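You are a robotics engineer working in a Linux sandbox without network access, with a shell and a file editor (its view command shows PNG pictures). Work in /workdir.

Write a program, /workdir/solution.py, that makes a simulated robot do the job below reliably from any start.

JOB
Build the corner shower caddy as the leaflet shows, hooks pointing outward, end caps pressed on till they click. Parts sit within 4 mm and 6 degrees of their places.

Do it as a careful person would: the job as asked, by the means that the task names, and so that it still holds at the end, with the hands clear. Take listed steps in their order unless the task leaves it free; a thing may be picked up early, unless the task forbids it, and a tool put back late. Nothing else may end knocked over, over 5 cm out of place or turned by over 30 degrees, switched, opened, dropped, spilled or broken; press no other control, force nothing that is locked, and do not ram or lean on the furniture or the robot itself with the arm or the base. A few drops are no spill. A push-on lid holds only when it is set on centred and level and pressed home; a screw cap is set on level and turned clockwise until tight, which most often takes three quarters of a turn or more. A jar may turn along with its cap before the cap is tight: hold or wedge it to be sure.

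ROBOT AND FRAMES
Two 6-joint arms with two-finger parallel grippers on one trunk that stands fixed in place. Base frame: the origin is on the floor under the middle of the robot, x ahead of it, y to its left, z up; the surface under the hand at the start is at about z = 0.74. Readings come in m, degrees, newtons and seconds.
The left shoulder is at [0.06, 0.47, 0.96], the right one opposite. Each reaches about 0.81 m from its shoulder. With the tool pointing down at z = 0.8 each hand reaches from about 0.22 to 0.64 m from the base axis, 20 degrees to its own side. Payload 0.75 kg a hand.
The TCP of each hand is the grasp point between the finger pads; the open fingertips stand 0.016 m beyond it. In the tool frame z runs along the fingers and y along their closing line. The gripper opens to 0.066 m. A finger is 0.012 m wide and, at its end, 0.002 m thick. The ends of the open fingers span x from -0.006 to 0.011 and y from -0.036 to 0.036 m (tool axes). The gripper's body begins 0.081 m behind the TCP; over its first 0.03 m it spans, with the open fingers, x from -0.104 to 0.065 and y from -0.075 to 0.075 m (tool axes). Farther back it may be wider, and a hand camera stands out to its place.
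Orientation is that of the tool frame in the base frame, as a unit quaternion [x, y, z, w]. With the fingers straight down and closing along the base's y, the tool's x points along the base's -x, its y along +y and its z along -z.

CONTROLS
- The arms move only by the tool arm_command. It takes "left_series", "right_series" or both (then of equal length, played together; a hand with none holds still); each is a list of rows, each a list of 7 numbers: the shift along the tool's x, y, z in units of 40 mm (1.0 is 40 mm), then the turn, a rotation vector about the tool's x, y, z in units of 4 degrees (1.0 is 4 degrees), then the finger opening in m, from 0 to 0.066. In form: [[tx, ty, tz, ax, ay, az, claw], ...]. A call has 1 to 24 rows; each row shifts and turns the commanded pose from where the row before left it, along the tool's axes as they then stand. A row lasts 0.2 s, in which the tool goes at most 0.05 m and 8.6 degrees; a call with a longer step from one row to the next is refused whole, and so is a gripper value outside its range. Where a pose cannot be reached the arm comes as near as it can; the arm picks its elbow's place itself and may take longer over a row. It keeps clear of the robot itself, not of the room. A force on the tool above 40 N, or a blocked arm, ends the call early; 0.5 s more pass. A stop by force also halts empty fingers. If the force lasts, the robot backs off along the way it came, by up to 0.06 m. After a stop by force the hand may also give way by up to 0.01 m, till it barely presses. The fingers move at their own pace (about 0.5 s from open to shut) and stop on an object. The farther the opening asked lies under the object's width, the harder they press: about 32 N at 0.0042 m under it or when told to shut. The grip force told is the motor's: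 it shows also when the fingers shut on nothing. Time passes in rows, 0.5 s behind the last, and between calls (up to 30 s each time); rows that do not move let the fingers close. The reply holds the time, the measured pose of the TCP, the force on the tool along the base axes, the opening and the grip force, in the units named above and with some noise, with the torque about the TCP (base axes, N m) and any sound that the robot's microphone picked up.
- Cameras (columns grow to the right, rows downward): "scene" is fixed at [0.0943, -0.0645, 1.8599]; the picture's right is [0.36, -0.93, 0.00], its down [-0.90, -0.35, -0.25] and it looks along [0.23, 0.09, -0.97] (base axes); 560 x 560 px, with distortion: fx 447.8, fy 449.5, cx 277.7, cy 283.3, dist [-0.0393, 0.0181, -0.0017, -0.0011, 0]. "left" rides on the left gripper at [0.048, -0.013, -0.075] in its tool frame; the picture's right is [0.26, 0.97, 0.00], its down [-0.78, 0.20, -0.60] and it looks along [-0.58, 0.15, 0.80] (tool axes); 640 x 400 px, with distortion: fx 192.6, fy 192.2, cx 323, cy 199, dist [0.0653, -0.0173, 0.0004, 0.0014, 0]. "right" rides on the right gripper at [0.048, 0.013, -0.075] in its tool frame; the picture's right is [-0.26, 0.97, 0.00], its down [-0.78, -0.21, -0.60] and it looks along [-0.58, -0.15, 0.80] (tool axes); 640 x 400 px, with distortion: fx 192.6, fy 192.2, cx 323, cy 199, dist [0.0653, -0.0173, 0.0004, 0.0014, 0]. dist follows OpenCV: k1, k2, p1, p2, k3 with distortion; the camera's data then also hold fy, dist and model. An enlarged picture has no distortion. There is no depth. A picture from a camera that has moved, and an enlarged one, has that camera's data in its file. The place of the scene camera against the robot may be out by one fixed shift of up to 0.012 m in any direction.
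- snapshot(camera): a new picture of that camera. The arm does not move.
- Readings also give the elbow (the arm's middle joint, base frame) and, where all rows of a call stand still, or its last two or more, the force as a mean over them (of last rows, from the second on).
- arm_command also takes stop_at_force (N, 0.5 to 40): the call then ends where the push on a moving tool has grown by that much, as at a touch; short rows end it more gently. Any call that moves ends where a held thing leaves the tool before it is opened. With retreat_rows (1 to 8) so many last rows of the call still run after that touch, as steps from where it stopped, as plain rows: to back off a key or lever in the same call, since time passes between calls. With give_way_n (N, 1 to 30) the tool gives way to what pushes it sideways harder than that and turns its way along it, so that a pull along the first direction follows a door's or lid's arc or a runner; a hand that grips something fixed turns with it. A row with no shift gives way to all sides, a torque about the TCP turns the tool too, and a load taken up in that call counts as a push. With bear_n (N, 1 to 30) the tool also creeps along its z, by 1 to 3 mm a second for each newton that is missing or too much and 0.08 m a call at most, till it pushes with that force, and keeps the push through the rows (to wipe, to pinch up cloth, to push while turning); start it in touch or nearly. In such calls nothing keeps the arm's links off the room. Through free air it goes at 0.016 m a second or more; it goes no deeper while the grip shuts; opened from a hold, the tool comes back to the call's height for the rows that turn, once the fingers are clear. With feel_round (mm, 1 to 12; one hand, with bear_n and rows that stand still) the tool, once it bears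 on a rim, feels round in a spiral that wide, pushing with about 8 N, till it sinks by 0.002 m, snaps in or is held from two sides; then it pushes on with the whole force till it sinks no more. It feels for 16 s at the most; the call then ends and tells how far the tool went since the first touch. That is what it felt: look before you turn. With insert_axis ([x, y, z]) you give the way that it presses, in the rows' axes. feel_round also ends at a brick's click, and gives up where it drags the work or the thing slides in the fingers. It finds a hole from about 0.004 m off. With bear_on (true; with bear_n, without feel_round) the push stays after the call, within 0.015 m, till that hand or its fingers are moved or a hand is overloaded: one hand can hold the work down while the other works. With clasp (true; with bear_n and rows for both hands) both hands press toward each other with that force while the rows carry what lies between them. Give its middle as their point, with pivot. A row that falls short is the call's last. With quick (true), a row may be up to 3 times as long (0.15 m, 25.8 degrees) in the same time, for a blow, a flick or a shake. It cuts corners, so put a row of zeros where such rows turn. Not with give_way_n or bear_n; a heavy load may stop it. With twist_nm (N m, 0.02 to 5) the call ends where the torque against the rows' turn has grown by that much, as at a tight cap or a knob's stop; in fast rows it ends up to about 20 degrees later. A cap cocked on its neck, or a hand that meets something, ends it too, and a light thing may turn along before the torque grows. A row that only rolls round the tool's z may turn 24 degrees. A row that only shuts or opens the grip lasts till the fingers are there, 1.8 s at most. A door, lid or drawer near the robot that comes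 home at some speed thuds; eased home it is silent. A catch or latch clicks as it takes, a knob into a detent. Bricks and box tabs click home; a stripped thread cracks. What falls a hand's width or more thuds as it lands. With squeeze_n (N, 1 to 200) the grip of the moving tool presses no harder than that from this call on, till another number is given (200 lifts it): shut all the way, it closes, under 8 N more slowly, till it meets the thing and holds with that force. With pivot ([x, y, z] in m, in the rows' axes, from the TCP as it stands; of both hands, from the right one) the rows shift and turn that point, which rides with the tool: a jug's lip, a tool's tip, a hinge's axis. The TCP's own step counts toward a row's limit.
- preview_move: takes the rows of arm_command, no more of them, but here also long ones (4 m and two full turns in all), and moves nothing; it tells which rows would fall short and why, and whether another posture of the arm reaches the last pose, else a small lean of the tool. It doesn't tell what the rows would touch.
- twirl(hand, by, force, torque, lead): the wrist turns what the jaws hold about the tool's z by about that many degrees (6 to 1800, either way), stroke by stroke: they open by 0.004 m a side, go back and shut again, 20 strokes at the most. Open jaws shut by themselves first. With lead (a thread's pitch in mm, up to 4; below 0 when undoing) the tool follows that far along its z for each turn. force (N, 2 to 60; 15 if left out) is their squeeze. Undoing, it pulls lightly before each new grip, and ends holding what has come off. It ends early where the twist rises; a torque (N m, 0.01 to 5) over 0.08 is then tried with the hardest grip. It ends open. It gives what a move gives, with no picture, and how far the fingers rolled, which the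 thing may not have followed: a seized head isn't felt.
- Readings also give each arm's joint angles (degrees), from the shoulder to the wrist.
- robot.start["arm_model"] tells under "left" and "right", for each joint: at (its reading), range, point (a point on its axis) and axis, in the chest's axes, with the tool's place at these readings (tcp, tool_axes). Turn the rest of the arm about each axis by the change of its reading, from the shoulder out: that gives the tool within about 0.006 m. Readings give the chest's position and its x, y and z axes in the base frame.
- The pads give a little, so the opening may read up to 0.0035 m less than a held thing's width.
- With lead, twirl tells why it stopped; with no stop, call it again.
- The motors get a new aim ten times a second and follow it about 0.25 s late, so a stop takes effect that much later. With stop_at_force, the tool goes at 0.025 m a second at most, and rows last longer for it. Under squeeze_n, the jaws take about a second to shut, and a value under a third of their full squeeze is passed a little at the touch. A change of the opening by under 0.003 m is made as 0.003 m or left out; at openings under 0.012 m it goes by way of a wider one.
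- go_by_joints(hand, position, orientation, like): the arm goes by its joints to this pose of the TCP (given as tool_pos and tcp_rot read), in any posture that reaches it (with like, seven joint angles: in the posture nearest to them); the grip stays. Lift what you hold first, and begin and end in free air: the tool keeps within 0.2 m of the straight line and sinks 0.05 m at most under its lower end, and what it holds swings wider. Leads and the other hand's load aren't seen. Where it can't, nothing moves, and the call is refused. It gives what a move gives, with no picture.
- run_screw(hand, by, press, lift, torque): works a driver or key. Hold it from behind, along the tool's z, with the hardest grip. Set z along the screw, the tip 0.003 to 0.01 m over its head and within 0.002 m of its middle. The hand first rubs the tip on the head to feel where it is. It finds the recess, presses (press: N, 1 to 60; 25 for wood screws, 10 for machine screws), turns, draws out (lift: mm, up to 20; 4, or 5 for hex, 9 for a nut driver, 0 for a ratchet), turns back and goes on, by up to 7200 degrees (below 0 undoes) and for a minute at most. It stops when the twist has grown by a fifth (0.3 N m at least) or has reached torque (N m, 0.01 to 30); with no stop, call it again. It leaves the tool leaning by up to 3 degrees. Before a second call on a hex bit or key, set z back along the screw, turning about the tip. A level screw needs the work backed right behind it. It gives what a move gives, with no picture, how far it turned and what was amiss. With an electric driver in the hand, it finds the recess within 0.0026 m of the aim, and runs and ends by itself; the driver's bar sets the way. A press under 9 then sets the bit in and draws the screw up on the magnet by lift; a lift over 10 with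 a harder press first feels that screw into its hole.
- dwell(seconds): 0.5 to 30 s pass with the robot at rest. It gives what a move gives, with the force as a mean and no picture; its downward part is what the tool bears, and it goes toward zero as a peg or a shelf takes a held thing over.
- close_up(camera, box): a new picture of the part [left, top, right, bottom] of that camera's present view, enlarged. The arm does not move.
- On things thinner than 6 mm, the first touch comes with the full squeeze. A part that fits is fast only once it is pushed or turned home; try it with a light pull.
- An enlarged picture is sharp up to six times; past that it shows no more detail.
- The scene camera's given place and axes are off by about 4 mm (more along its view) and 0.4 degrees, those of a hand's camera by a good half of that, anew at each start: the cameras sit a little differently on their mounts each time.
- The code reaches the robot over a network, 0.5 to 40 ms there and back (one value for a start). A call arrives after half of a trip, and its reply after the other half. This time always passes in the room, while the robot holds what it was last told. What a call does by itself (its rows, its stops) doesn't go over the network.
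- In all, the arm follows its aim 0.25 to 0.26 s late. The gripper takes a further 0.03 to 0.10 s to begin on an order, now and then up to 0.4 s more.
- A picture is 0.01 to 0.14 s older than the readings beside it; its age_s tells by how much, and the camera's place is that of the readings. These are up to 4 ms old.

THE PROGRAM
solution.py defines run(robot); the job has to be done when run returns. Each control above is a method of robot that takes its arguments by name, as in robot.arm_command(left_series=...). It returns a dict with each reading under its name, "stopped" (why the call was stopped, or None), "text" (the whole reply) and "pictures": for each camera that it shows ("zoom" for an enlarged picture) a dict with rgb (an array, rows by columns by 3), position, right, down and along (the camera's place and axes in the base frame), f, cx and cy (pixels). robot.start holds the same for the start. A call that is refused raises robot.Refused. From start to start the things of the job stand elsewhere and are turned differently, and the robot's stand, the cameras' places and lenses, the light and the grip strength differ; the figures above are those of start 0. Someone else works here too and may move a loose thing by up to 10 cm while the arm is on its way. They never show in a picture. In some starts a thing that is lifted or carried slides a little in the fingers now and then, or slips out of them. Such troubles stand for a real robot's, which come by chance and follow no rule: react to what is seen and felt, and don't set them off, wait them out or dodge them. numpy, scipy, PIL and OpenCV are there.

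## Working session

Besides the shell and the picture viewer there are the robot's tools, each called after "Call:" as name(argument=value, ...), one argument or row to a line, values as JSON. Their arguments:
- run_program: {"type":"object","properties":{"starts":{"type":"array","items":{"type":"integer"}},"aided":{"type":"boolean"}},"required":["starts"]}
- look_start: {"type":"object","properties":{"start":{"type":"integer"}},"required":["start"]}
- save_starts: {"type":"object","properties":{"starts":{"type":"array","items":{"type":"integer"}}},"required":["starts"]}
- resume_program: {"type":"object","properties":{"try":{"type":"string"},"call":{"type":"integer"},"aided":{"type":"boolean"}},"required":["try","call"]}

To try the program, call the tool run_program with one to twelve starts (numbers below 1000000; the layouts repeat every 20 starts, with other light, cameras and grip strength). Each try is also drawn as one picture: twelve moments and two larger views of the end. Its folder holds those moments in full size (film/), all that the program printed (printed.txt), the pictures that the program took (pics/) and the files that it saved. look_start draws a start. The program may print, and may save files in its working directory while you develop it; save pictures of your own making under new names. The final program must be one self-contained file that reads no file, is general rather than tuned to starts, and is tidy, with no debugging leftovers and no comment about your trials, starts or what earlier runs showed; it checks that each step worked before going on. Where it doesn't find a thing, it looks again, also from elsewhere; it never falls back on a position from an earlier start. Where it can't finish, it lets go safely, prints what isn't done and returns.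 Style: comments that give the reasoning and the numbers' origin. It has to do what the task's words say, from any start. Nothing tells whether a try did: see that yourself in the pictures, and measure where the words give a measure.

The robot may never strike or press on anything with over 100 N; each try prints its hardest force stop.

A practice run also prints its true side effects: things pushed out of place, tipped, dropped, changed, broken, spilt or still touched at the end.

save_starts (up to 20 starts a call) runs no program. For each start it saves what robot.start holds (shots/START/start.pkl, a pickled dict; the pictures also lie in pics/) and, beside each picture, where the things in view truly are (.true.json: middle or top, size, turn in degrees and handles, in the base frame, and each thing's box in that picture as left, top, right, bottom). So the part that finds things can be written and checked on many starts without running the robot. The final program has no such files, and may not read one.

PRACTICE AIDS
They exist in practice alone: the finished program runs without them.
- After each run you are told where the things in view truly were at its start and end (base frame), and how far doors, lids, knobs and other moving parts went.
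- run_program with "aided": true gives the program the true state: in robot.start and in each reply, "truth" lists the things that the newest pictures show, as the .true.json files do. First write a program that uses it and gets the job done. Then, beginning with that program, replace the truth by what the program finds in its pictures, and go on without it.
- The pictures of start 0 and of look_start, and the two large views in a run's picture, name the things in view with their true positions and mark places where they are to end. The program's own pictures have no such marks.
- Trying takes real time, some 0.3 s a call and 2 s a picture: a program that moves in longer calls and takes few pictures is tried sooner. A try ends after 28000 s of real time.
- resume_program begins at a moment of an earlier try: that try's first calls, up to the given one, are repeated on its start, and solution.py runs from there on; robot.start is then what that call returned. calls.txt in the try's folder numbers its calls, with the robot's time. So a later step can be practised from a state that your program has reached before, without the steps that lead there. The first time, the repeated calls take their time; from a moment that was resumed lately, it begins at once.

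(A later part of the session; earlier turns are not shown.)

```bash
cd /workdir && python3 build.py final && wc -l solution.py && awk 'length>120' solution.py | head; grep -n "dev\.\|#D" solution.py | head; sed -n 1,360p solution.py
```

```text
2290 solution.py
"""Build the corner shower caddy in the order of its leaflet.

The parts fit to about half a millimetre, while the soft arms are several millimetres and degrees
from where they read. So everything is lined up by eye: the program knows the shape of each part and
of the fingers, and fits their edges to the pictures from the two hands. One Kalman filter holds the
poses of all parts together with the errors of the arms, the cameras and the grips.

Each part is looked at before it is gripped, over its seat, and after it is let go. Whatever is not
as expected raises a Mishap; the program then finds out how things stand and goes on from there.

Poses are in metres. Sizes, gaps and tolerances are in millimetres, angles in degrees.
"""

from itertools import product

import cv2
import numpy as np
from scipy.spatial import ConvexHull, cKDTree
from scipy.spatial.transform import Rotation

MM = 0.001
DEG = np.pi / 180
TABLE_Z = 0.74
UP = np.array([0.0, 0.0, 1.0])


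# ---------------------------------------------------------------------------
# Poses: 4 x 4 matrices, in metres
# ---------------------------------------------------------------------------

def pose(position=(0, 0, 0), rotation=None):
    T = np.eye(4)
    T[:3, 3] = position
    if rotation is not None:
        T[:3, :3] = rotation
    return T


def shift(x=0.0, y=0.0, z=0.0):
    """A translation given in millimetres."""
    return pose(np.array([x, y, z]) * MM)


def lifted(T, millimetres):
    return shift(z=millimetres) @ T


def turn(axis, degrees):
    return pose(rotation=cv2.Rodrigues(np.eye(3)["xyz".index(axis)] * degrees * DEG)[0])


def inv(T):
    return pose(-T[:3, :3].T @ T[:3, 3], T[:3, :3].T)


def apply(T, points):
    return np.asarray(points) @ T[:3, :3].T + T[:3, 3]


def from_vector(d):
    """The pose for a shift d[:3] and a rotation vector d[3:]."""
    return pose(d[:3], cv2.Rodrigues(np.array(d[3:], float))[0])


def to_vector(T):
    return np.r_[T[:3, 3], Rotation.from_matrix(T[:3, :3]).as_rotvec()]


def between(A, B, fraction):
    """Straight line and shortest turn from pose A to pose B."""
    return A @ from_vector(to_vector(inv(A) @ B) * fraction)


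def unit(v):
    v = np.asarray(v, float)
    return v / np.maximum(np.linalg.norm(v, axis=-1, keepdims=True), 1e-12)


def length(v):
    return np.linalg.norm(v, axis=-1)


def yaw_of(T):
    """Turn about the vertical in degrees, whatever the lean."""
    return np.arctan2(T[1, 0] - T[0, 1], T[0, 0] + T[1, 1]) / DEG


def tilt_of(T):
    return np.arccos(np.clip(T[2, 2], -1, 1)) / DEG


def flat(T):
    """The same place and heading, standing on the table."""
    return pose((T[0, 3], T[1, 3], TABLE_Z)) @ turn("z", yaw_of(T))


def wrap(degrees, period=360.0):
    return (degrees + period / 2) % period - period / 2


def spread(xy, z, tilt, yaw):
    """Standard deviations of a pose, given in millimetres and degrees."""
    return np.array([xy * MM, xy * MM, z * MM, tilt * DEG, tilt * DEG, yaw * DEG])


# ---------------------------------------------------------------------------
# Shapes: every solid is a stack of rings joined by quads, in millimetres
# ---------------------------------------------------------------------------

class Solid:
    """Rings run anticlockwise, and follow each other up the outside and down the inside."""

    CREASE = np.cos(35 * DEG)  # faces that meet more sharply than this show a line

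    def __init__(self, rings, colour, at=np.eye(4)):
        rings = np.asarray(rings, float)
        n, k = rings.shape[:2]
        self.colour = colour
        self.vertices = apply(at, rings.reshape(-1, 3) * MM)
        corner = np.arange(n * k).reshape(n, k)
        beside = np.roll(corner, -1, 1)
        self.quads = np.stack([corner[:-1], beside[:-1], beside[1:], corner[1:]], -1).reshape(-1, 4)
        if np.linalg.det(at) < 0:
            self.quads = self.quads[:, ::-1]
        a, b, c, d = self.vertices[self.quads].transpose(1, 0, 2)
        self.normals = unit(np.cross(c - a, d - b))
        self.offsets = np.sum(self.normals * (a + b + c + d) / 4, 1)
        face = corner[:-1]
        round_faces = np.stack([np.r_[face[:1], face], np.r_[face, face[-1:]]], -1)
        upward_faces = np.stack([face, np.roll(face, 1, 1)], -1)
        self.edge_faces = np.r_[round_faces.reshape(-1, 2), upward_faces.reshape(-1, 2)]
        self.edges = np.r_[np.stack([corner, beside], -1).reshape(-1, 2),
                           np.stack([corner[:-1], corner[1:]], -1).reshape(-1, 2)]
        one, two = self.edge_faces.T
        self.crease = (one == two) | (np.sum(self.normals[one] * self.normals[two], 1) < self.CREASE)
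        # Points a millimetre apart on every edge; a view picks those that it sees as lines.
        start, end = self.vertices[self.edges].transpose(1, 0, 2)
        count = np.ceil(length(end - start) / MM - 1e-6).astype(int)
        self.point_edge = np.repeat(np.arange(len(count)), count)
        rank = np.arange(count.sum()) - np.repeat(np.cumsum(count) - count, count)
        self.steps = (end - start)[self.point_edge] / count[self.point_edge, None]
        self.points = start[self.point_edge] + self.steps * (rank[:, None] + 0.5)


def surface(solids, step):
    """Points about a step (mm) apart all over the solids, to reckon clearances with."""
    points = []
    for solid in solids:
        for a, b, c, d in solid.vertices[solid.quads]:
            u, v = (np.linspace(0, 1, 2 + int(max(length(one), length(two)) / (step * MM)))
                    for one, two in ((b - a, c - d), (d - a, c - b)))
            u, v = u[:, None, None], v[:, None]
            points.append(((a + u * (b - a)) * (1 - v) + (d + u * (c - d)) * v).reshape(-1, 3))
    points = np.concatenate(points)
    return points[np.unique(np.round(points / (0.7 * step * MM)), axis=0, return_index=True)[1]]


def level(outline, z):
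    return np.c_[outline, np.full(len(outline), z)]


def hub(ring):
    """The ring drawn together to its middle, which closes a solid."""
    return np.tile(np.mean(ring, 0), (len(ring), 1))


def closed(rings):
    return [hub(rings[0]), *rings, hub(rings[-1])]


def lathe(profile, sides=28):
    angle = np.arange(sides) * 2 * np.pi / sides
    return [level(r * np.c_[np.cos(angle), np.sin(angle)], z) for r, z in profile]


def oblong(x, y, radius=0.0, steps=4):
    """Outline of a rectangle with rounded corners."""
    points = []
    for quarter, (sx, sy) in enumerate([(1, 1), (-1, 1), (-1, -1), (1, -1)]):
        angle = (quarter + np.linspace(0, 1, steps + 1)) * np.pi / 2
        points.append(np.c_[sx * (x / 2 - radius) + radius * np.cos(angle),
                            sy * (y / 2 - radius) + radius * np.sin(angle)])
    return np.concatenate(points)


def block(xs, ys, zs, radius=0.0, steps=2):
    """Rings of a box between the given limits, with all edges rounded."""
    steps = steps if radius else 0
    angle = np.linspace(0, np.pi / 2, steps + 1)
    inset, rise = radius * (1 - np.sin(angle)), radius * (1 - np.cos(angle))
    profile = [*zip(inset, zs[0] + rise), *zip(inset[::-1], zs[1] - rise[::-1])]
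    return closed([level(oblong(np.ptp(xs) - 2 * d, np.ptp(ys) - 2 * d, radius - d, steps)
                         + [np.mean(xs), np.mean(ys)], z) for d, z in profile])


# ---------------------------------------------------------------------------
# The kit. Sizes are in millimetres, measured from enlarged pictures of the parts.
# Each part's origin is in the middle of its underside and its z points up.
# ---------------------------------------------------------------------------

TABLE_COLOUR = (140, 126, 100)
STEEL = (150, 150, 150)  # where it glints; elsewhere it mirrors its surroundings
GREY, SLATE, BLACK, WHITE = (92, 96, 98), (66, 66, 66), (32, 32, 32), (180, 180, 175)
TEAL, BLUE, YELLOW = (35, 130, 122), (36, 70, 150), (195, 150, 18)
PINK, ORANGE, WOOD = (185, 118, 135), (190, 90, 22), (140, 102, 62)

# A tray is a quarter circle of 180 mm radius; its corner lies on +y, its arc towards -y.
TRAY_RADIUS, TRAY_CORNER, TRAY_WALL, TRAY_HEIGHT, TRAY_FLOOR = 180.2, 90.0, 3.1, 20.0, 4.0
POSTS = [(0.0, 67.1), (-102.5, -35.5), (102.5, -35.5)]
BASE_FEET, PAD_TOP, PEG_TOP, BUSH_TOP = 2.0, 10.0, 26.0, 8.0
LONG_LEG, SHORT_LEG, SPIGOT = 100.0, 70.0, 24.0
DRIP_SEAT_Y, SOAP_SEAT_Y, POT_SEAT_Y = -30.0, -43.0, 19.0
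SOCKETS = [shift(0, TRAY_CORNER) @ turn("z", a) @ shift(0, -188, TRAY_HEIGHT) for a in (-17, 17)]
HOOK_PIN, GRID_SEAT, GRID_HEIGHT, FIN_PITCH = 14.6, 3.9, 25.0, 9.45
RACK_PLACES = [shift(x, 0, 10) for x in range(-125, 126, 50)]
BOARD_HOOKS = [shift(x, 35, 48.4) @ turn("x", 2) for x in (-30, 30)]
BOARD_CAPS = [shift(x, -34.3, 10) for x in (-46.7, 0, 46.7)]


def tray_outline(inset, radius):
    """The quarter circle, drawn in by inset, with its three corners rounded."""
    angle = np.linspace(-135, -45, 13) * DEG
    corners = np.r_[[[0, 0]], TRAY_RADIUS * np.c_[np.cos(angle), np.sin(angle)]]
    normals = unit(np.roll(corners, -1, 0) - corners)[:, ::-1] * [1, -1]
    points = []
    for corner, before, after in zip(corners, np.roll(normals, 1, 0), normals):
        mitre = (before + after) / (1 + before @ after)
        if before @ after > 0.5:
            points.append([corner - inset * mitre])
        else:
            arc = np.arctan2(before[1], before[0]) + np.linspace(0, np.arccos(before @ after), 5)
            points.append(corner - (inset + radius) * mitre + radius * np.c_[np.cos(arc), np.sin(arc)])
    return np.concatenate(points) + [0, TRAY_CORNER]


def tray(colour, z=0.0):
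    outer, inner = tray_outline(0, 8.2), tray_outline(TRAY_WALL, 5)
    return Solid(closed([level(outer, 0), level(outer, TRAY_HEIGHT), level(inner, TRAY_HEIGHT),
                         level(inner, TRAY_FLOOR)]), colour, shift(z=z))


def pan_seat(pan_length, colour, at):
    """A 6 mm high frame that leaves 0.6 mm round a pan."""
    outer, inner = oblong(pan_length + 9.2, 65.2, 0.3), oblong(pan_length + 1.2, 57.2, 7.3)
    return Solid([level(outer, 0), level(outer, 6), level(inner, 6), level(inner, 0)], colour, at)


def base_solids():
    floor = BASE_FEET + TRAY_FLOOR
    peg = lathe([(12.5, floor), (12.5, PAD_TOP - 0.3), (6, PAD_TOP), (6, PEG_TOP - 1.5), (4.5, PEG_TOP),
                 (0, PEG_TOP)])
    return [tray(GREY, BASE_FEET), pan_seat(110, GREY, shift(0, DRIP_SEAT_Y, floor)),
            *(Solid(peg, GREY, shift(x, y)) for x, y in POSTS)]


def shelf_solids(colour):
    bush = lathe([(12.4, TRAY_FLOOR), (12.4, BUSH_TOP - 0.4), (6.45, BUSH_TOP - 0.4), (6.45, 0)])
    slot = level(oblong(2.8, 33.8, steps=0) + [0, -145.1], TRAY_FLOOR + 0.05)
    return [tray(colour), *(Solid(bush, colour, shift(x, y)) for x, y in POSTS),
            *(Solid([slot, hub(slot)], BLACK, shift(0, TRAY_CORNER) @ turn("z", a)) for a in range(-28, 29, 7))]


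def hook_shelf_solids():
    outer, bore = oblong(16, 16.5, steps=0) + [0, 0.75], oblong(8.8, 8.8, steps=0)
    socket = [level(outer, -16.5), level(outer, -0.7), level(bore, -0.7), level(bore, -16.5)]
    return shelf_solids(TEAL) + [Solid(socket, TEAL, at) for at in SOCKETS]


def soap_shelf_solids():
    ring = lathe([(27.4, 0), (27.4, 6.3), (24.4, 6.3), (24.4, 0)])
    return shelf_solids(WHITE) + [pan_seat(85, WHITE, shift(0, SOAP_SEAT_Y, TRAY_FLOOR)),
                                  Solid(ring, WHITE, shift(0, POT_SEAT_Y, TRAY_FLOOR))]


def leg_solids(height):
    top = height + SPIGOT
    return [Solid(lathe([(0, 0), (10, 0), (10, height - 0.6), (9.4, height), (0, height)]), STEEL),
            Solid(lathe([(5.95, height), (5.95, top - 1.5), (4.5, top), (0, top)]), SLATE)]


def pan_solids(pan_length, height, colour):
    profile = [(4, 0), (1.9, 0.9), (1, 3), (0, height), (2, height), (3, 6), (3.5, 4), (5, 2.5), (7, 2)]
    return [Solid(closed([level(oblong(pan_length - 2 * d, 56 - 2 * d, 8.7 - d), z) for d, z in profile]), colour)]


def hook_solids():
    """The hook's origin is where its pin meets its head; the hook itself points to -y."""
    boxes = [((-7, 7), (-16, 6), (0, 12), 1.9), ((-5, 5), (-15.8, -11.2), (-33.5, 1), 1.1),
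             ((-5, 5), (-33.7, -11.2), (-33.5, -29.4), 1.1), ((-5, 5), (-33.7, -29.1), (-33.5, -16.7), 1.1),
             ((-4, 4), (-4, 4), (-HOOK_PIN, 1), 1.0)]
    return [Solid(block(*box), ORANGE) for box in boxes]


def cap_solids():
    angle = np.arange(-15, 91, 15) * DEG
    knob = zip(10.95 * np.cos(angle), 22.7 + 10.5 * np.sin(angle))
    return [Solid(lathe([(0, 0), (10, 0), (9.55, 13.5), *knob]), BLACK)]


def grid_solids():
    fins = [((x, x + 3.9), (-23, 23), (0, GRID_HEIGHT)) for x in np.arange(-35, 35, FIN_PITCH)]
    rails = [((-35, 35), (y, y + 4), (0, 8)) for y in (-23, 19)]
    return [Solid(block(*box, 0.8), WHITE) for box in fins + rails]


def pot_solids():
    return [Solid(lathe([(0, 0), (22.6, 0), (26, 70), (24, 70), (20.6, 3), (0, 3)], 40), YELLOW)]


def soap_solids():
    return [Solid(block((-31, 31), (-20, 20), (0, 20), 6, 4), PINK)]


def rack_solids():
    return [Solid(block((-145.8, 145.8), (-28, 28), (0, 10), 1), WOOD)]


def board_solids():
    posts = [block((x - 8.3, x + 8.3), (26.5, 43), (10, 48)) for x in (-30, 30)]
    return [Solid(rings, WOOD) for rings in [block((-71, 71), (-52.3, 52.3), (0, 10), 1), *posts]]


# Sections of a finger in tool axes: z, its limits in x, and its limits outward from the opening.
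FINGER = [(-81, -15.8, 19.1, 6.5, 25.3), (-60.7, -17.3, 20.6, 7.0, 25.1), (-57, -23.7, 26.1, 6.5, 25.1),
          (-52, -24.1, 29.6, 6.1, 24.0), (-47, -22.9, 26.3, 5.9, 24.0), (-40.1, -20.4, 19.9, 5.2, 24.0),
          (-27, -15.7, 17.2, 3.95, 20.0), (-10, -9.8, 13.9, 2.3, 12.65), (14.8, -0.9, 9.1, -0.1, 1.5)]
# The rest of the hand as boxes: slide rail, motor, camera, and the bracket opposite the camera.
HAND_BOXES = [((-26, 26), (-76, 76), (-112, -79)), ((-30, 30), (-24, 24), (-215, -112)),
              ((26, 66), (-28, 28), (-100, -70)), ((-108, -30), (-27, 27), (-150, -95))]
HAND = [Solid(block(*box), BLACK) for box in HAND_BOXES]
PINCH = shift(3, 0, 10)  # where things are taken: the fingertips end 6 mm farther on and 7 mm to each side


def finger_solids(opening):
    rings = closed([level([(x1, y1), (x0, y1), (x0, y0), (x1, y0)], z) for z, x0, x1, y0, y1 in FINGER])
    return [Solid(rings, BLACK, np.diag([1.0, side, 1, 1]) @ shift(0, opening / 2)) for side in (1, -1)]


HAND_CLOUD = surface(HAND, 12)
FINGER_CLOUD = surface(finger_solids(0)[:1], 4)


def finger_cloud(opening):
    one = FINGER_CLOUD + [0, opening * MM / 2, 0]
    return np.r_[one, one * [1, -1, 1]]


# ---------------------------------------------------------------------------
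# Vision: the edges of the known shapes are fitted to the edges in the pictures
# ---------------------------------------------------------------------------

# Colours are compared as differences of logarithms, which takes out a camera's gain and
# cast. The rows give brightness and two hues; hue counts double, as shadows leave it alone.
OPPONENT = np.array([[0.33, 0.34, 0.33], [0.8, -0.8, 0.0], [0.45, 0.45, -0.9]], np.float32)
DARK_FLOOR = 22.0  # grey levels added before the logarithm, so that grain in the dark stays small
NEAREST = 0.008    # m in front of a lens


def tone(rgb):
    return np.log(np.asarray(rgb, np.float32) + DARK_FLOOR) @ OPPONENT.T
```

```bash
cd /workdir && sed -n 360,900p solution.py
```

```text
    return np.log(np.asarray(rgb, np.float32) + DARK_FLOOR) @ OPPONENT.T


class Body:
    """Something with a pose. It rides on a parent (None: the room) near an anchor; how far
    it is off that anchor is a set of unknowns in the estimate."""

    def __init__(self, estimate, solids=(), parent=None, unknowns=6):
        self.estimate, self.solids, self.parent = estimate, solids, parent
        self.anchor, self.basis = np.eye(4), np.eye(6, unknowns)
        self.slot = estimate.enrol(self, unknowns)

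    @property
    def offset(self):
        return from_vector(self.basis @ self.estimate.state[self.slot])

    @property
    def T(self):
        return (np.eye(4) if self.parent is None else self.parent.T) @ self.anchor @ self.offset

    @property
    def doubt(self):
        return self.basis @ self.estimate.cov[self.slot, self.slot] @ self.basis.T

    def rides_on(self, other):
        return self is other or (self.parent is not None and self.parent.rides_on(other))

    def put(self, parent, T, sigma):
        """Forget all about this body but that it rides on this parent and is now near T."""
        self.parent, self.anchor = parent, T if parent is None else inv(parent.T) @ T
        self.fade(0.0, sigma)

    def fade(self, keep, sigma):
        """Keep this share of each unknown, and fill the rest with fresh doubt."""
        keep = np.broadcast_to(keep, len(sigma))
        self.estimate.state[self.slot] *= keep
        self.estimate.cov[self.slot] *= keep[:, None]
        self.estimate.cov[:, self.slot] *= keep
        self.loosen(sigma * np.sqrt(1 - keep ** 2))

    def loosen(self, sigma):
        self.estimate.cov[self.slot, self.slot] += np.diag(sigma ** 2 + 1e-12)


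class View:
    """A picture as a pinhole camera would have taken it. It holds good till that camera moves."""

    def __init__(self, picture, camera):
        self.camera = camera
        self.f = float(picture["f"])
        self.centre = np.array([picture["cx"], picture["cy"]], float)
        self.rgb = np.ascontiguousarray(picture["rgb"], np.uint8)
        self.size = np.array(self.rgb.shape[1::-1])
        self.valid = np.ones(self.rgb.shape[:2], bool)
        if picture.get("dist") is not None:
            ideal = np.array([[self.f, 0, self.centre[0]], [0, self.f, self.centre[1]], [0, 0, 1]])
            real = ideal.copy()
            real[1, 1] = picture.get("fy", self.f)
            x, y = cv2.initUndistortRectifyMap(real, np.asarray(picture["dist"], float), None, ideal,
                                               tuple(map(int, self.size)), cv2.CV_32FC1)
            self.rgb = cv2.remap(self.rgb, x, y, cv2.INTER_CUBIC, borderMode=cv2.BORDER_REPLICATE)
            self.valid = (x > 1) & (y > 1) & (x < self.size[0] - 2) & (y < self.size[1] - 2)
        self.cache = {}

    @property
    def T(self):
        return self.camera.T

    def pixels(self, points):
        """Pixels of points given in the camera's axes."""
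        return points[..., :2] / np.maximum(points[..., 2:], 1e-4) * self.f + self.centre

    def inside(self, pixels):
        ok = np.all((pixels > 2) & (pixels < self.size - 3), -1)
        index = np.where(ok[..., None], pixels, 0).astype(int)
        return ok & self.valid[index[..., 1], index[..., 0]]

    def slopes(self, blur):
        """The blurred picture, its tone gradients along x and y, and their level in plain areas."""
        if blur not in self.cache:
            soft = cv2.GaussianBlur(self.rgb.astype(np.float32), (0, 0), blur)
            tones = tone(soft)
            gx = cv2.Sobel(tones, -1, 1, 0, scale=1 / 8)
            gy = cv2.Sobel(tones, -1, 0, 1, scale=1 / 8)
            grain = float(np.median(length(gx[::5, ::5])))
            self.cache[blur] = soft, gx, gy, max(3.5 * grain, 0.014 / blur)
        return self.cache[blur]


def cast(view, bodies, pixels):
    """Depth and expected tone of what lies behind each pixel, and whether that tone is certain."""
    rays = np.c_[(pixels - view.centre) / view.f, np.ones(len(pixels))]
    depth = np.full(len(rays), np.inf)
    colour = np.tile(np.array(TABLE_COLOUR, float), (len(rays), 1))
    certain = np.ones(len(rays), bool)
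    to_camera = inv(view.T)
    for body in bodies:
        T = to_camera @ body.T
        eye = inv(T)[:3, 3]
        for solid in body.solids:
            corners = apply(T, solid.vertices)
            if corners[:, 2].max() < NEAREST:
                continue
            chosen = np.arange(len(rays))
            if corners[:, 2].min() > 1e-3:
                box = view.pixels(corners)
                chosen = np.flatnonzero(np.all((pixels > box.min(0)) & (pixels < box.max(0)), 1))
            height = solid.normals @ eye - solid.offsets
            front = np.flatnonzero(height > 1e-9)
            if not len(chosen) or not len(front):
                continue
            # A ray meets a quad if it passes on the inner side of all four of its edges.
            quads = corners[solid.quads[front]]
            sides = np.cross(np.roll(quads, -1, 1), quads).astype(np.float32)
            some = rays[chosen].astype(np.float32)
            hit = some @ sides[:, 0].T >= 0
            for k in (1, 2, 3):
                hit &= some @ sides[:, k].T >= 0
            ray, face = np.nonzero(hit)
            ray, face = chosen[ray], front[face]
            slant = np.sum((solid.normals[face] @ T[:3, :3].T) * rays[ray], 1)
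            distance = height[face] / np.maximum(-slant, 1e-9)
            order = np.argsort(-distance)
            order = order[(distance[order] < depth[ray[order]]) & (distance[order] > NEAREST)]
            ray, face = ray[order], face[order]
            depth[ray] = distance[order]
            # The light comes from above: upright faces are about 0.6 as bright as level ones.
            light = 0.6 + 0.4 * np.clip(solid.normals[face] @ body.T[2, :3], -0.3, 1)
            colour[ray] = light[:, None] * solid.colour
            certain[ray] = solid.colour is not STEEL
    return depth, tone(colour), certain


class Lines:
    """Points on the edges of the wanted bodies that a view should show, with the step in tone
    expected across each. The other bodies only hide them or form their background."""

    def __init__(self, view, wanted, others=(), spacing=5.0, probe=1.2):
        to_camera = inv(view.T)
        found = [(np.zeros(0, int), np.zeros((0, 3)), np.zeros((0, 3)), np.zeros((0, 2)), np.zeros((0, 2), int))]
        for index, body in enumerate(wanted):
            T = to_camera @ body.T
            eye = inv(T)[:3, 3]
            for number, solid in enumerate(body.solids):
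                front = solid.normals @ eye - solid.offsets > 1e-9
                one, two = front[solid.edge_faces.T]
                chosen = np.flatnonzero(((one != two) | (solid.crease & one))[solid.point_edge])
                points = apply(T, solid.points[chosen])
                keep = (points[:, 2] > NEAREST) & view.inside(view.pixels(points))
                if not keep.any():
                    continue
                chosen, points = chosen[keep], points[keep]
                along = view.pixels(points + solid.steps[chosen] @ T[:3, :3].T) - view.pixels(points)
                keep = np.diff(np.floor(np.cumsum(length(along)) / spacing + 0.5), prepend=0) > 0
                found.append((np.full(keep.sum(), index), solid.points[chosen[keep]], points[keep], along[keep],
                              np.c_[np.full(keep.sum(), number), chosen[keep]]))
        owner, local, points, along, source = map(np.concatenate, zip(*found))
        pixels, normal = view.pixels(points), unit(along[:, ::-1] * [1, -1])
        reach = np.maximum(probe, 0.5 * MM * view.f / points[:, 2:]) * normal
        everything = [*wanted, *(body for body in others if body not in wanted)]
        depth, tones, certain = cast(view, everything, np.r_[pixels, pixels + reach, pixels - reach])
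        n = len(pixels)
        step = tones[n:2 * n] - tones[2 * n:]
        # Where two solids merge without a step or a gap there is no line to see.
        gap = np.abs(np.minimum(depth[n:2 * n], 9) - np.minimum(depth[2 * n:], 9)) > 4 * MM
        keep = (depth[:n] > points[:, 2] - 1.2 * MM) & (gap | (length(step) > 0.03))
        self.view, self.wanted = view, list(wanted)
        self.owner, self.local, self.points, self.source = owner[keep], local[keep], points[keep], source[keep]
        self.pixels, self.normal = pixels[keep], normal[keep]
        # A shadow can turn a step in brightness round, so where the hue changes too, that is what counts.
        # Black has no hue to go by.
        bright = np.minimum(tones[n:2 * n, 0], tones[2 * n:, 0])[keep] > tone(BLACK)[0] + 0.05
        step, certain = step[keep], (certain[n:2 * n] & certain[2 * n:])[keep]
        coloured = certain & bright & (length(step[:, 1:]) > 0.22)
        self.emphasis = np.where(coloured[:, None], [0.25, 1, 1], 1).astype(np.float32)
        self.step, self.signed = unit(step * self.emphasis), certain & (length(step) > 0.2)

    @property
    def scale(self):
        """Pixels to the millimetre."""
        return MM * self.view.f / np.median(self.points[:, 2])

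    def strength(self, gradient, grain):
        """0 to 1: how much tone gradients (points by trials by 3) look like the expected edges."""
        gradient = gradient * self.emphasis[:, None]
        size = length(gradient) + 1e-9
        agree = np.einsum("ptc,pc->pt", gradient, self.step) / size
        trust = np.where(self.signed[:, None], np.clip(0.35 + 0.75 * agree, 0.06, 1), 0.6)
        return trust * size ** 2 / (size ** 2 + grain ** 2)

    def measure(self, reach):
        """Look this many pixels to both sides of each point and keep the four best edges."""
        stride = max(1.0, reach / 12)
        soft, _, _, grain = self.view.slopes(0.8 if stride < 1.5 else 1.5)
        half = int(np.ceil(reach / stride)) + 2
        offsets = np.arange(-half, half + 1) * stride
        where = self.pixels[:, None] + offsets[:, None] * self.normal[:, None]
        sideways = self.normal[:, None, ::-1] * [1.5, -1.5]
        profile = sum(cv2.remap(soft, (where + k * sideways).astype(np.float32), None, cv2.INTER_LINEAR,
                                borderMode=cv2.BORDER_REPLICATE) for k in (-1, 0, 1)) / 3
        tones = tone(profile)
        strength = self.strength((tones[:, 2:] - tones[:, :-2]) / (2 * stride), 0.75 * grain)
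        # Peaks are placed on the plain grey levels; logarithms would pull them to the dark side.
        rise = length(profile[:, 2:] - profile[:, :-2])
        before, at, after = rise[:, :-2], rise[:, 1:-1], rise[:, 2:]
        strength = strength[:, 1:-1] * ((at >= before) & (at > after))
        place = offsets[2:-2] + stride * 0.5 * (after - before) / np.maximum(2 * at - before - after, 1e-6)
        best = np.argsort(-strength, 1)[:, :4]
        self.weights = np.take_along_axis(strength, best, 1)
        self.places = np.clip(np.take_along_axis(place, best, 1), -2 * reach, 2 * reach)

    def motion(self, estimate):
        """How each point moves in the picture with each unknown: points by 2 by unknowns."""
        x, y, z = self.points.T
        camera, one = self.view.T, np.ones(len(z))
        pull = np.stack([np.c_[one, 0 * one, -x / z], np.c_[0 * one, one, -y / z]], 1) @ camera[:3, :3].T
        pull *= self.view.f / z[:, None, None]
        J = np.zeros((len(z), 2, len(estimate.state)))
        for body in estimate.bodies:
            sign = np.array([int(seen.rides_on(body)) for seen in self.wanted]) - self.view.camera.rides_on(body)
            some = np.flatnonzero(sign[self.owner])
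            if len(some):
                T = body.T
                force = (pull[some] * sign[self.owner[some], None, None]) @ T[:3, :3]
                lever = apply(inv(T) @ camera, self.points[some])[:, None]
                J[some, :, body.slot] = np.concatenate([force @ body.offset[:3, :3].T,
                                                        np.cross(lever, force)], -1) @ body.basis
        return J

    def score(self, where, blur):
        """Summed edge strength for each of many trial places of the points (points by trials by 2)."""
        _, gx, gy, grain = self.view.slopes(blur)
        gradient = sum(cv2.remap(g, where.astype(np.float32), None, cv2.INTER_NEAREST) * n[:, None, None]
                       for g, n in zip((gx, gy), self.normal.T.astype(np.float32))) * self.emphasis[:, None]
        # An edge of the wrong sense counts against a trial, so that clutter scores nothing on the whole.
        power = np.einsum("ptc,ptc->pt", gradient, gradient) + 1e-12
        agree = np.einsum("ptc,pc->pt", gradient, self.step.astype(np.float32)) / np.sqrt(power)
        return np.sum(np.where(self.signed[:, None], agree * agree * agree, 0.25) * power / (power + 6 * grain ** 2), 0)

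    def support(self):
        """For each wanted body: how many of its points lie on an edge, and how many it has."""
        if not len(self.points):
            return np.zeros((2, len(self.wanted)))
        self.measure(5)
        near = np.abs(self.places) < 1.2 + 0.25 * MM * self.view.f / self.points[:, 2:]
        worth = np.where(self.signed, 1.0, 0.4)
        found = np.any(near & (self.weights > 0.25), 1)
        return np.array([np.bincount(self.owner, w, len(self.wanted)) for w in (worth * found, worth)])


class Estimate:
    """One Kalman filter for the unknowns of all bodies. A sight is (view, wanted bodies, other bodies)."""

    def __init__(self):
        self.bodies, self.state, self.cov = [], np.zeros(0), np.zeros((0, 0))
        self.random = np.random.default_rng(0)

    def enrol(self, body, unknowns):
        self.bodies.append(body)
        self.state, self.cov = np.pad(self.state, (0, unknowns)), np.pad(self.cov, (0, unknowns))
        return slice(len(self.state) - unknowns, len(self.state))

    def save(self):
        return self.state.copy(), self.cov.copy(), [(body.parent, body.anchor) for body in self.bodies]

    def restore(self, saved):
        self.state, self.cov = saved[0].copy(), saved[1].copy()
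        for body, (parent, anchor) in zip(self.bodies, saved[2]):
            body.parent, body.anchor = parent, anchor

    def pin(self, sight, within):
        """Take it that the bodies show within so many millimetres of where the view now has them.
        Whatever error the hand may have, they then share it."""
        lines = Lines(*sight, spacing=8.0)
        if len(lines.points):
            J = lines.motion(self).mean(0) / lines.scale
            gain = self.cov @ J.T
            self.cov -= gain @ np.linalg.solve(J @ gain + within ** 2 * np.eye(2), gain.T)

    def search(self, sights, boldness, farthest):
        """Of many random states that the doubt allows, the one that puts most points on edges.
        They move the lines by up to about the farthest distance (mm). This brings a fit into reach."""
        lines = [Lines(*sight, spacing=8.0, probe=2.5) for sight in sights]
        lines = [line for line in lines if len(line.points)]
        if not lines:
            return self.state
        values, axes = np.linalg.eigh(self.cov)
        root = axes * np.sqrt(np.maximum(values, 0))
        motions = [line.motion(self) @ root for line in lines]
        # Only the few ways of moving that show most in the pictures are worth trying.
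        together = np.concatenate(motions).reshape(-1, len(values))
        effects, ways = (part[..., -6:] for part in np.linalg.eigh(2 * together.T @ together / len(together)))
        effects = np.sqrt(np.maximum(effects, 1e-6))[:, None]
        best, stray = np.zeros((6, 1)), min(boldness * effects.max(), farthest * lines[0].scale)
        for trials in (1500, 600, 300, 300):
            draws = np.repeat(best, trials // best.shape[1], 1)
            draws[:, 1:] += np.minimum(stray / effects, boldness * 0.7) * self.random.standard_normal((6, trials - 1))
            blur = 1.5 if stray < 6 else 2.5 if stray < 18 else 4.5
            scores = -0.1 * np.sum(draws ** 2, 0)
            for line, motion in zip(lines, motions):
                scores += line.score(line.pixels[:, None] + (motion @ ways @ draws).transpose(0, 2, 1), blur)
            best, stray = draws[:, np.argsort(-scores)[:6]], stray / (3 if stray > 12 else 2)
        return self.state + root @ ways @ best[:, 0]

    def fit(self, sights, reaches, guess=None):
        """Update the estimate so that the edges match, beginning at a guess of the state if there is one.
        Each round looks less far (mm) round the edges."""
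        start, update = self.state, None
        self.state = start if guess is None else guess
        for reach in reaches:
            lines = [line for line in (Lines(*sight) for sight in sights) if len(line.points)]
            if not lines:
                break
            spans = [max(3.0, reach * line.scale) for line in lines]
            for line, span in zip(lines, spans):
                line.measure(span)
            spans = np.repeat(spans, [len(line.points) for line in lines])
            places = np.concatenate([line.places for line in lines])
            weights = np.concatenate([line.weights for line in lines])
            # The shapes are good to about 0.15 mm, which counts in enlarged pictures.
            slack = np.concatenate([0.15 * MM * line.view.f / line.points[:, 2] for line in lines])
            J = np.concatenate([np.einsum("pc,pcu->pu", line.normal, line.motion(self)) for line in lines])
            seen = np.flatnonzero(J.any(0))
            J, prior = J[:, seen], np.linalg.inv(self.cov[np.ix_(seen, seen)])
            step = (self.state - start)[seen]
            places = places + (J @ step)[:, None]
            for narrowing in np.geomspace(2, 6, 12):
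                # Each point is drawn to the edges near it, the nearer and the more alike the harder.
                variance = (np.maximum(spans / narrowing, 0.6) ** 2 + slack ** 2)[:, None]
                share = weights * np.exp(-0.5 * (places - (J @ step)[:, None]) ** 2 / variance)
                share /= share.sum(1, keepdims=True) + 0.15
                # Neighbouring points err alike, so about six of them count as one.
                share /= 6 * variance
                H = prior + J.T @ (J * share.sum(1, keepdims=True))
                step = np.linalg.solve(H, J.T @ np.sum(share * places, 1))
            gain = self.cov[:, seen] @ prior
            self.state = start + gain @ step
            update = gain @ (self.cov[np.ix_(seen, seen)] - np.linalg.inv(H)) @ gain.T
        if update is not None:
            self.cov -= (update + update.T) / 2


# ---------------------------------------------------------------------------
# The arms. Joints, in degrees: waist, shoulder, elbow, forearm roll, wrist, tool roll
# ---------------------------------------------------------------------------

# Link lengths from robot.start["arm_model"]. The elbow sits a little ahead of the upper arm.
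LINKS = [np.eye(4), np.eye(4), shift(59.55, 0, 300), shift(z=300), np.eye(4), shift(z=199.7)]
AXES = "zyyzyz"
UPPER_ARM, FOREARM, HAND_LENGTH, CRANK = 0.30585, 0.3, 0.1997, 11.227
# The joints' ranges, kept off the straight elbow and the straight wrist, and the narrower ones to plan in.
ENDS = np.array([[-170, -100, 19, -172, 5, -172], [170, 69, 175, 172, 123, 172]])
LOWEST, HIGHEST = np.array([-120, -60, 30, -150, 18, -160]), np.array([120, 66, 165, 150, 118, 160])
# Friction leaves each joint this far short of its aim, and it gives like a spring (N m / rad).
# Both come from the readings while a joint is swept to and fro, or pressed against the table.
LAG = np.array([0.2, 0.85, 0.22, 0.22, 0.2, 0.3])
STIFFNESS = np.array([50.0, 250.0, 340.0, 12.0, 110.0, 6.0])
# How far the true hand may be from the read one, as pictures from many postures show. Lasting:
# each joint's zero, the shoulder's place and the tool's seat. Passing: what changes with posture.
LASTING = np.r_[np.array([0.7, 0.2, 0.2, 2, 1.5, 2.5]) * DEG, np.array([4.5, 2.5, 1]) * MM, spread(0.5, 0.5, 0.4, 0.2)]
PASSING = spread(1, 1, 0.2, 0.2)
WIDE_OPEN, EMPTY = 66.0, 0.8  # mm; a tray's wall, the thinnest thing held, reads about 2


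class Mishap(Exception):
    """A step went wrong in a way that another go may mend."""


class Arm:
    def __init__(self, robot, side, estimate):
        self.robot, self.side = robot, side
        self.shoulder = np.array([0.06, 0.47 if side == "left" else -0.47, 0.96])
        self.hand = Body(estimate, HAND, unknowns=len(LASTING) + len(PASSING))
        self.hand.loosen(np.r_[LASTING, PASSING])
        self.fingers = Body(estimate, parent=self.hand, unknowns=0)
        self.camera, self.grip = Body(estimate), Body(estimate)
        self.q, self.width, self.held, self.hold, self.snaps = np.zeros(6), None, None, None, 0
        self.read(robot.start)
        picture = robot.start["pictures"][side]
        axes = Rotation.from_matrix(np.transpose([picture[axis] for axis in ("right", "down", "along")]))
        self.camera.put(self.hand, pose(picture["position"], axes.as_matrix()), np.zeros(6))
        self.grip.put(self.hand, self.hand.T @ PINCH, np.zeros(6))
        # The robot is sent aim = wish + trim + lag, the lag on the side to which each joint last went.
        self.sent, self.wish, self.trim, self.heading = self.hand.anchor, self.q, np.zeros(6), np.zeros(6)
        self.opening = WIDE_OPEN

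    def halted(self, why):
        """After a stop, or a row that fell short, the robot aims at where it has got to."""
        self.sent, self.wish, self.trim, self.heading = self.hand.anchor, self.q, np.zeros(6), np.zeros(6)
        return Mishap(f"the {self.side} arm {why}")

    def frames(self, q):
        frames = [pose(self.shoulder)]
        for link, axis, angle in zip(LINKS, AXES, q):
            frames.append(frames[-1] @ link @ turn(axis, angle))
        return frames[1:]

    def jacobian(self, q):
        """Shift and turn of the tool, in its own axes, for a radian of each joint."""
        frames = self.frames(q)
        joints = [inv(frames[-1]) @ frame for frame in frames]
        axes = np.array([joint[:3, "xyz".index(axis)] for joint, axis in zip(joints, AXES)])
        return np.c_[np.cross([joint[:3, 3] for joint in joints], axes), axes].T

    def solve(self, T):
        """Joint angles, elbow up, at which the tool reads T. Out of reach the elbow comes out nearly straight."""
        wrist = T[:3, 3] - HAND_LENGTH * T[:3, 2] - self.shoulder
        span = np.clip(length(wrist), 0.02, UPPER_ARM + FOREARM - 2.5 * MM)
        waist = np.arctan2(wrist[1], wrist[0]) / DEG
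        lean = (np.arctan2(length(wrist[:2]), wrist[2])
                - np.arccos((UPPER_ARM ** 2 + span ** 2 - FOREARM ** 2) / (2 * UPPER_ARM * span))) / DEG
        bend = np.arccos((span ** 2 - UPPER_ARM ** 2 - FOREARM ** 2) / (2 * UPPER_ARM * FOREARM)) / DEG
        R = turn("y", -lean - bend) @ turn("z", -waist) @ T
        hand = np.arctan2([R[1, 2], length(R[:2, 2]), R[2, 1]], [R[0, 2], R[2, 2], -R[2, 0]]) / DEG
        return np.r_[waist, lean - CRANK, bend + CRANK, hand]

    def error_basis(self, q):
        shoulder = np.r_[self.frames(q)[-1][:3, :3].T, np.zeros((3, 3))]
        return np.c_[self.jacobian(q), shoulder, np.eye(6), np.eye(6)]

    def joints_for(self, T):
        """Joint angles at which the tool truly is at T."""
        q = self.solve(T @ inv(self.hand.offset))
        for _ in range(2):
            q = self.solve(T @ inv(from_vector(self.error_basis(q) @ self.hand.estimate.state[self.hand.slot])))
        return q

    def clearance(self, q, opening=WIDE_OPEN):
        """The gap (mm) between the hand and the robot's stand or the room. The stand is a beam with a round
        foot for each arm, as large as preview_move has them. Beyond the ends of the table may be a wall."""
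        x, y, z = apply(self.frames(q)[-1], np.r_[HAND_CLOUD, finger_cloud(opening)[::4]]).T
        feet = np.hypot(x - self.shoulder[0], np.abs(y) - abs(self.shoulder[1])) - 0.107
        return np.min([np.maximum(x - 0.174, z - 0.829), np.maximum(feet, z - 0.888), 0.71 - np.abs(y)]) / MM

    def ease(self, T):
        """Degrees left to the nearest joint limit at T; below zero it cannot be taken."""
        q = self.joints_for(T)
        return min((q - LOWEST).min(), (HIGHEST - q).min())

    def bearing(self, point):
        """The direction from the shoulder to a point, in degrees."""
        return np.arctan2(point[1] - self.shoulder[1], point[0] - self.shoulder[0]) / DEG

    def tool_for(self, T):
        """Where the tool has to be for what it holds to be at T."""
        return T @ inv(self.held.T) @ self.hand.T

    @property
    def load_point(self):
        """The origin of what is held, in the tool's axes."""
        return (inv(self.hand.T) @ self.held.T)[:3, 3]

    def read(self, reply):
        self.hand.anchor = pose(reply[self.side + "_tool_pos"],
                                Rotation.from_quat(reply[self.side + "_tcp_rot"]).as_matrix())
        q = self.solve(self.hand.anchor)
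        # What was learnt about the passing errors wears off as the joints travel.
        keep = np.exp(-0.02 - length(q - self.q) / 60)
        self.hand.fade(np.r_[np.ones(len(LASTING)), np.full(len(PASSING), keep)], np.r_[LASTING, PASSING])
        self.q, self.hand.basis = q, self.error_basis(q)
        width = reply[self.side + "_grip_width"] / MM
        if width != self.width:
            self.width, self.fingers.solids = width, finger_solids(width)
        self.snaps += "snap" in reply["text"]
        self.reply = reply

    def follow(self, path, opening=None):
        """Go through these joint angles, one row for each."""
        self.opening = self.opening if opening is None else float(np.clip(opening, 0, WIDE_OPEN))
        rows = []
        for q in path:
            self.heading = np.clip(self.heading + (q - self.wish) / 0.1, -1, 1)
            self.wish = q
            aim = self.frames(np.clip(q + self.trim + LAG * self.heading, *ENDS))[-1]
            step = to_vector(inv(self.sent) @ aim)
            pieces = 1 + int(max(length(step[:3]) / 0.048, length(step[3:]) / (8.3 * DEG)))
            for left in range(pieces, 0, -1):
                step = to_vector(inv(self.sent) @ aim) / left
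                self.sent = self.sent @ from_vector(step)
                rows.append([*(step[:3] / 0.04).tolist(), *(step[3:] / (4 * DEG)).tolist(), self.opening * MM])
        for first in range(0, len(rows), 24):
            try:
                self.read(self.robot.arm_command(**{self.side + "_series": rows[first:first + 24]}))
            except self.robot.Refused as refusal:
                raise self.halted(f"was refused a move: {refusal}") from refusal
            if self.reply["stopped"]:
                raise self.halted(self.reply["stopped"])
            if "out of reach" in self.reply["text"]:
                raise self.halted("fell short")
            if self.held and self.width < EMPTY:
                raise Mishap(f"the {self.held.name} has left the fingers")

    def set_fingers(self, opening):
        self.follow([self.wish] * 2, opening)

    def line(self, start, end, spacing):
        """Joint angles every so many mm along the tool's straight way. A joint that comes to its end stays there."""
        shares = np.linspace(0, 1, 2 + int(length(end[:3, 3] - start[:3, 3]) / MM / spacing))
        path = np.array([self.joints_for(between(start, end, share)) for share in shares])
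        return np.clip(np.unwrap(path * DEG, axis=0) / DEG, *ENDS)

    def go(self, stops, pace, opening=None):
        """Move through these joint angles, pace (mm) in a row, and ease off at both ends."""
        stops = np.array([self.wish, *stops])
        tools = [self.frames(q)[-1] for q in stops]
        legs = [max(length(a[:3, 3] - b[:3, 3]) / MM, 5 * np.abs(p - q).max(), 1e-3)
                for a, b, p, q in zip(tools, tools[1:], stops, stops[1:])]
        marks = np.r_[0, np.cumsum(legs)]
        rows = int(np.ceil(marks[-1] / pace + min(1.5, marks[-1] / pace / 2)))
        speed = np.minimum(np.minimum(np.arange(1, rows + 1), np.arange(rows, 0, -1)), 2.5)
        along = np.cumsum(speed) / speed.sum() * marks[-1]
        self.follow(np.transpose([np.interp(along, marks, angles) for angles in stops.T]), opening)

    def miss(self, T, point):
        """How far (mm) a point given in the tool's axes is from where the tool at T would have it."""
        return (apply(self.hand.T, point) - apply(T, point)) / MM

    def settle(self, T, point, within=0.8, fresh=True):
        """Bring a point of the tool to its place. Friction stops the joints at much the same spot
        each time they come the same way, so come down a few times and trim the aim by the mean miss."""
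        q, inward = self.joints_for(T), -np.sign(self.shoulder[1])
        rise = self.joints_for(lifted(T, 14)) - q
        back = np.where(np.abs(rise) > 0.7, rise, 0.7 * np.array([inward, -1, -1, inward, 1, inward]))
        for gain in (1.0 if fresh else 0.4, 0.6, 0.4, 0.3, 0.3, 0.3):
            self.follow([q + share * back for share in (0.5, 1, 0.6, 0.3, 0.1, 0)])
            self.trim += gain * np.clip(q - self.q, -3, 3)
            miss = self.miss(T, point)
            if gain < 1 and length(miss[:2]) < within and abs(miss[2]) < 1.5:
                break
        # Joints that need not move for the way down rest best in the middle of their friction.
        self.heading[[0, 3, 5]] *= np.abs(rise[[0, 3, 5]]) > 0.3

    def slide(self, T, pace=8.0):
        """Move straight to T."""
        self.go(self.line(self.frames(self.wish)[-1] @ self.hand.offset, T, 15)[1:], pace)

    def relax(self):
        """Stop pushing: wish for the place where the arm is."""
        self.follow([(self.wish + self.q) / 2, self.q])
```

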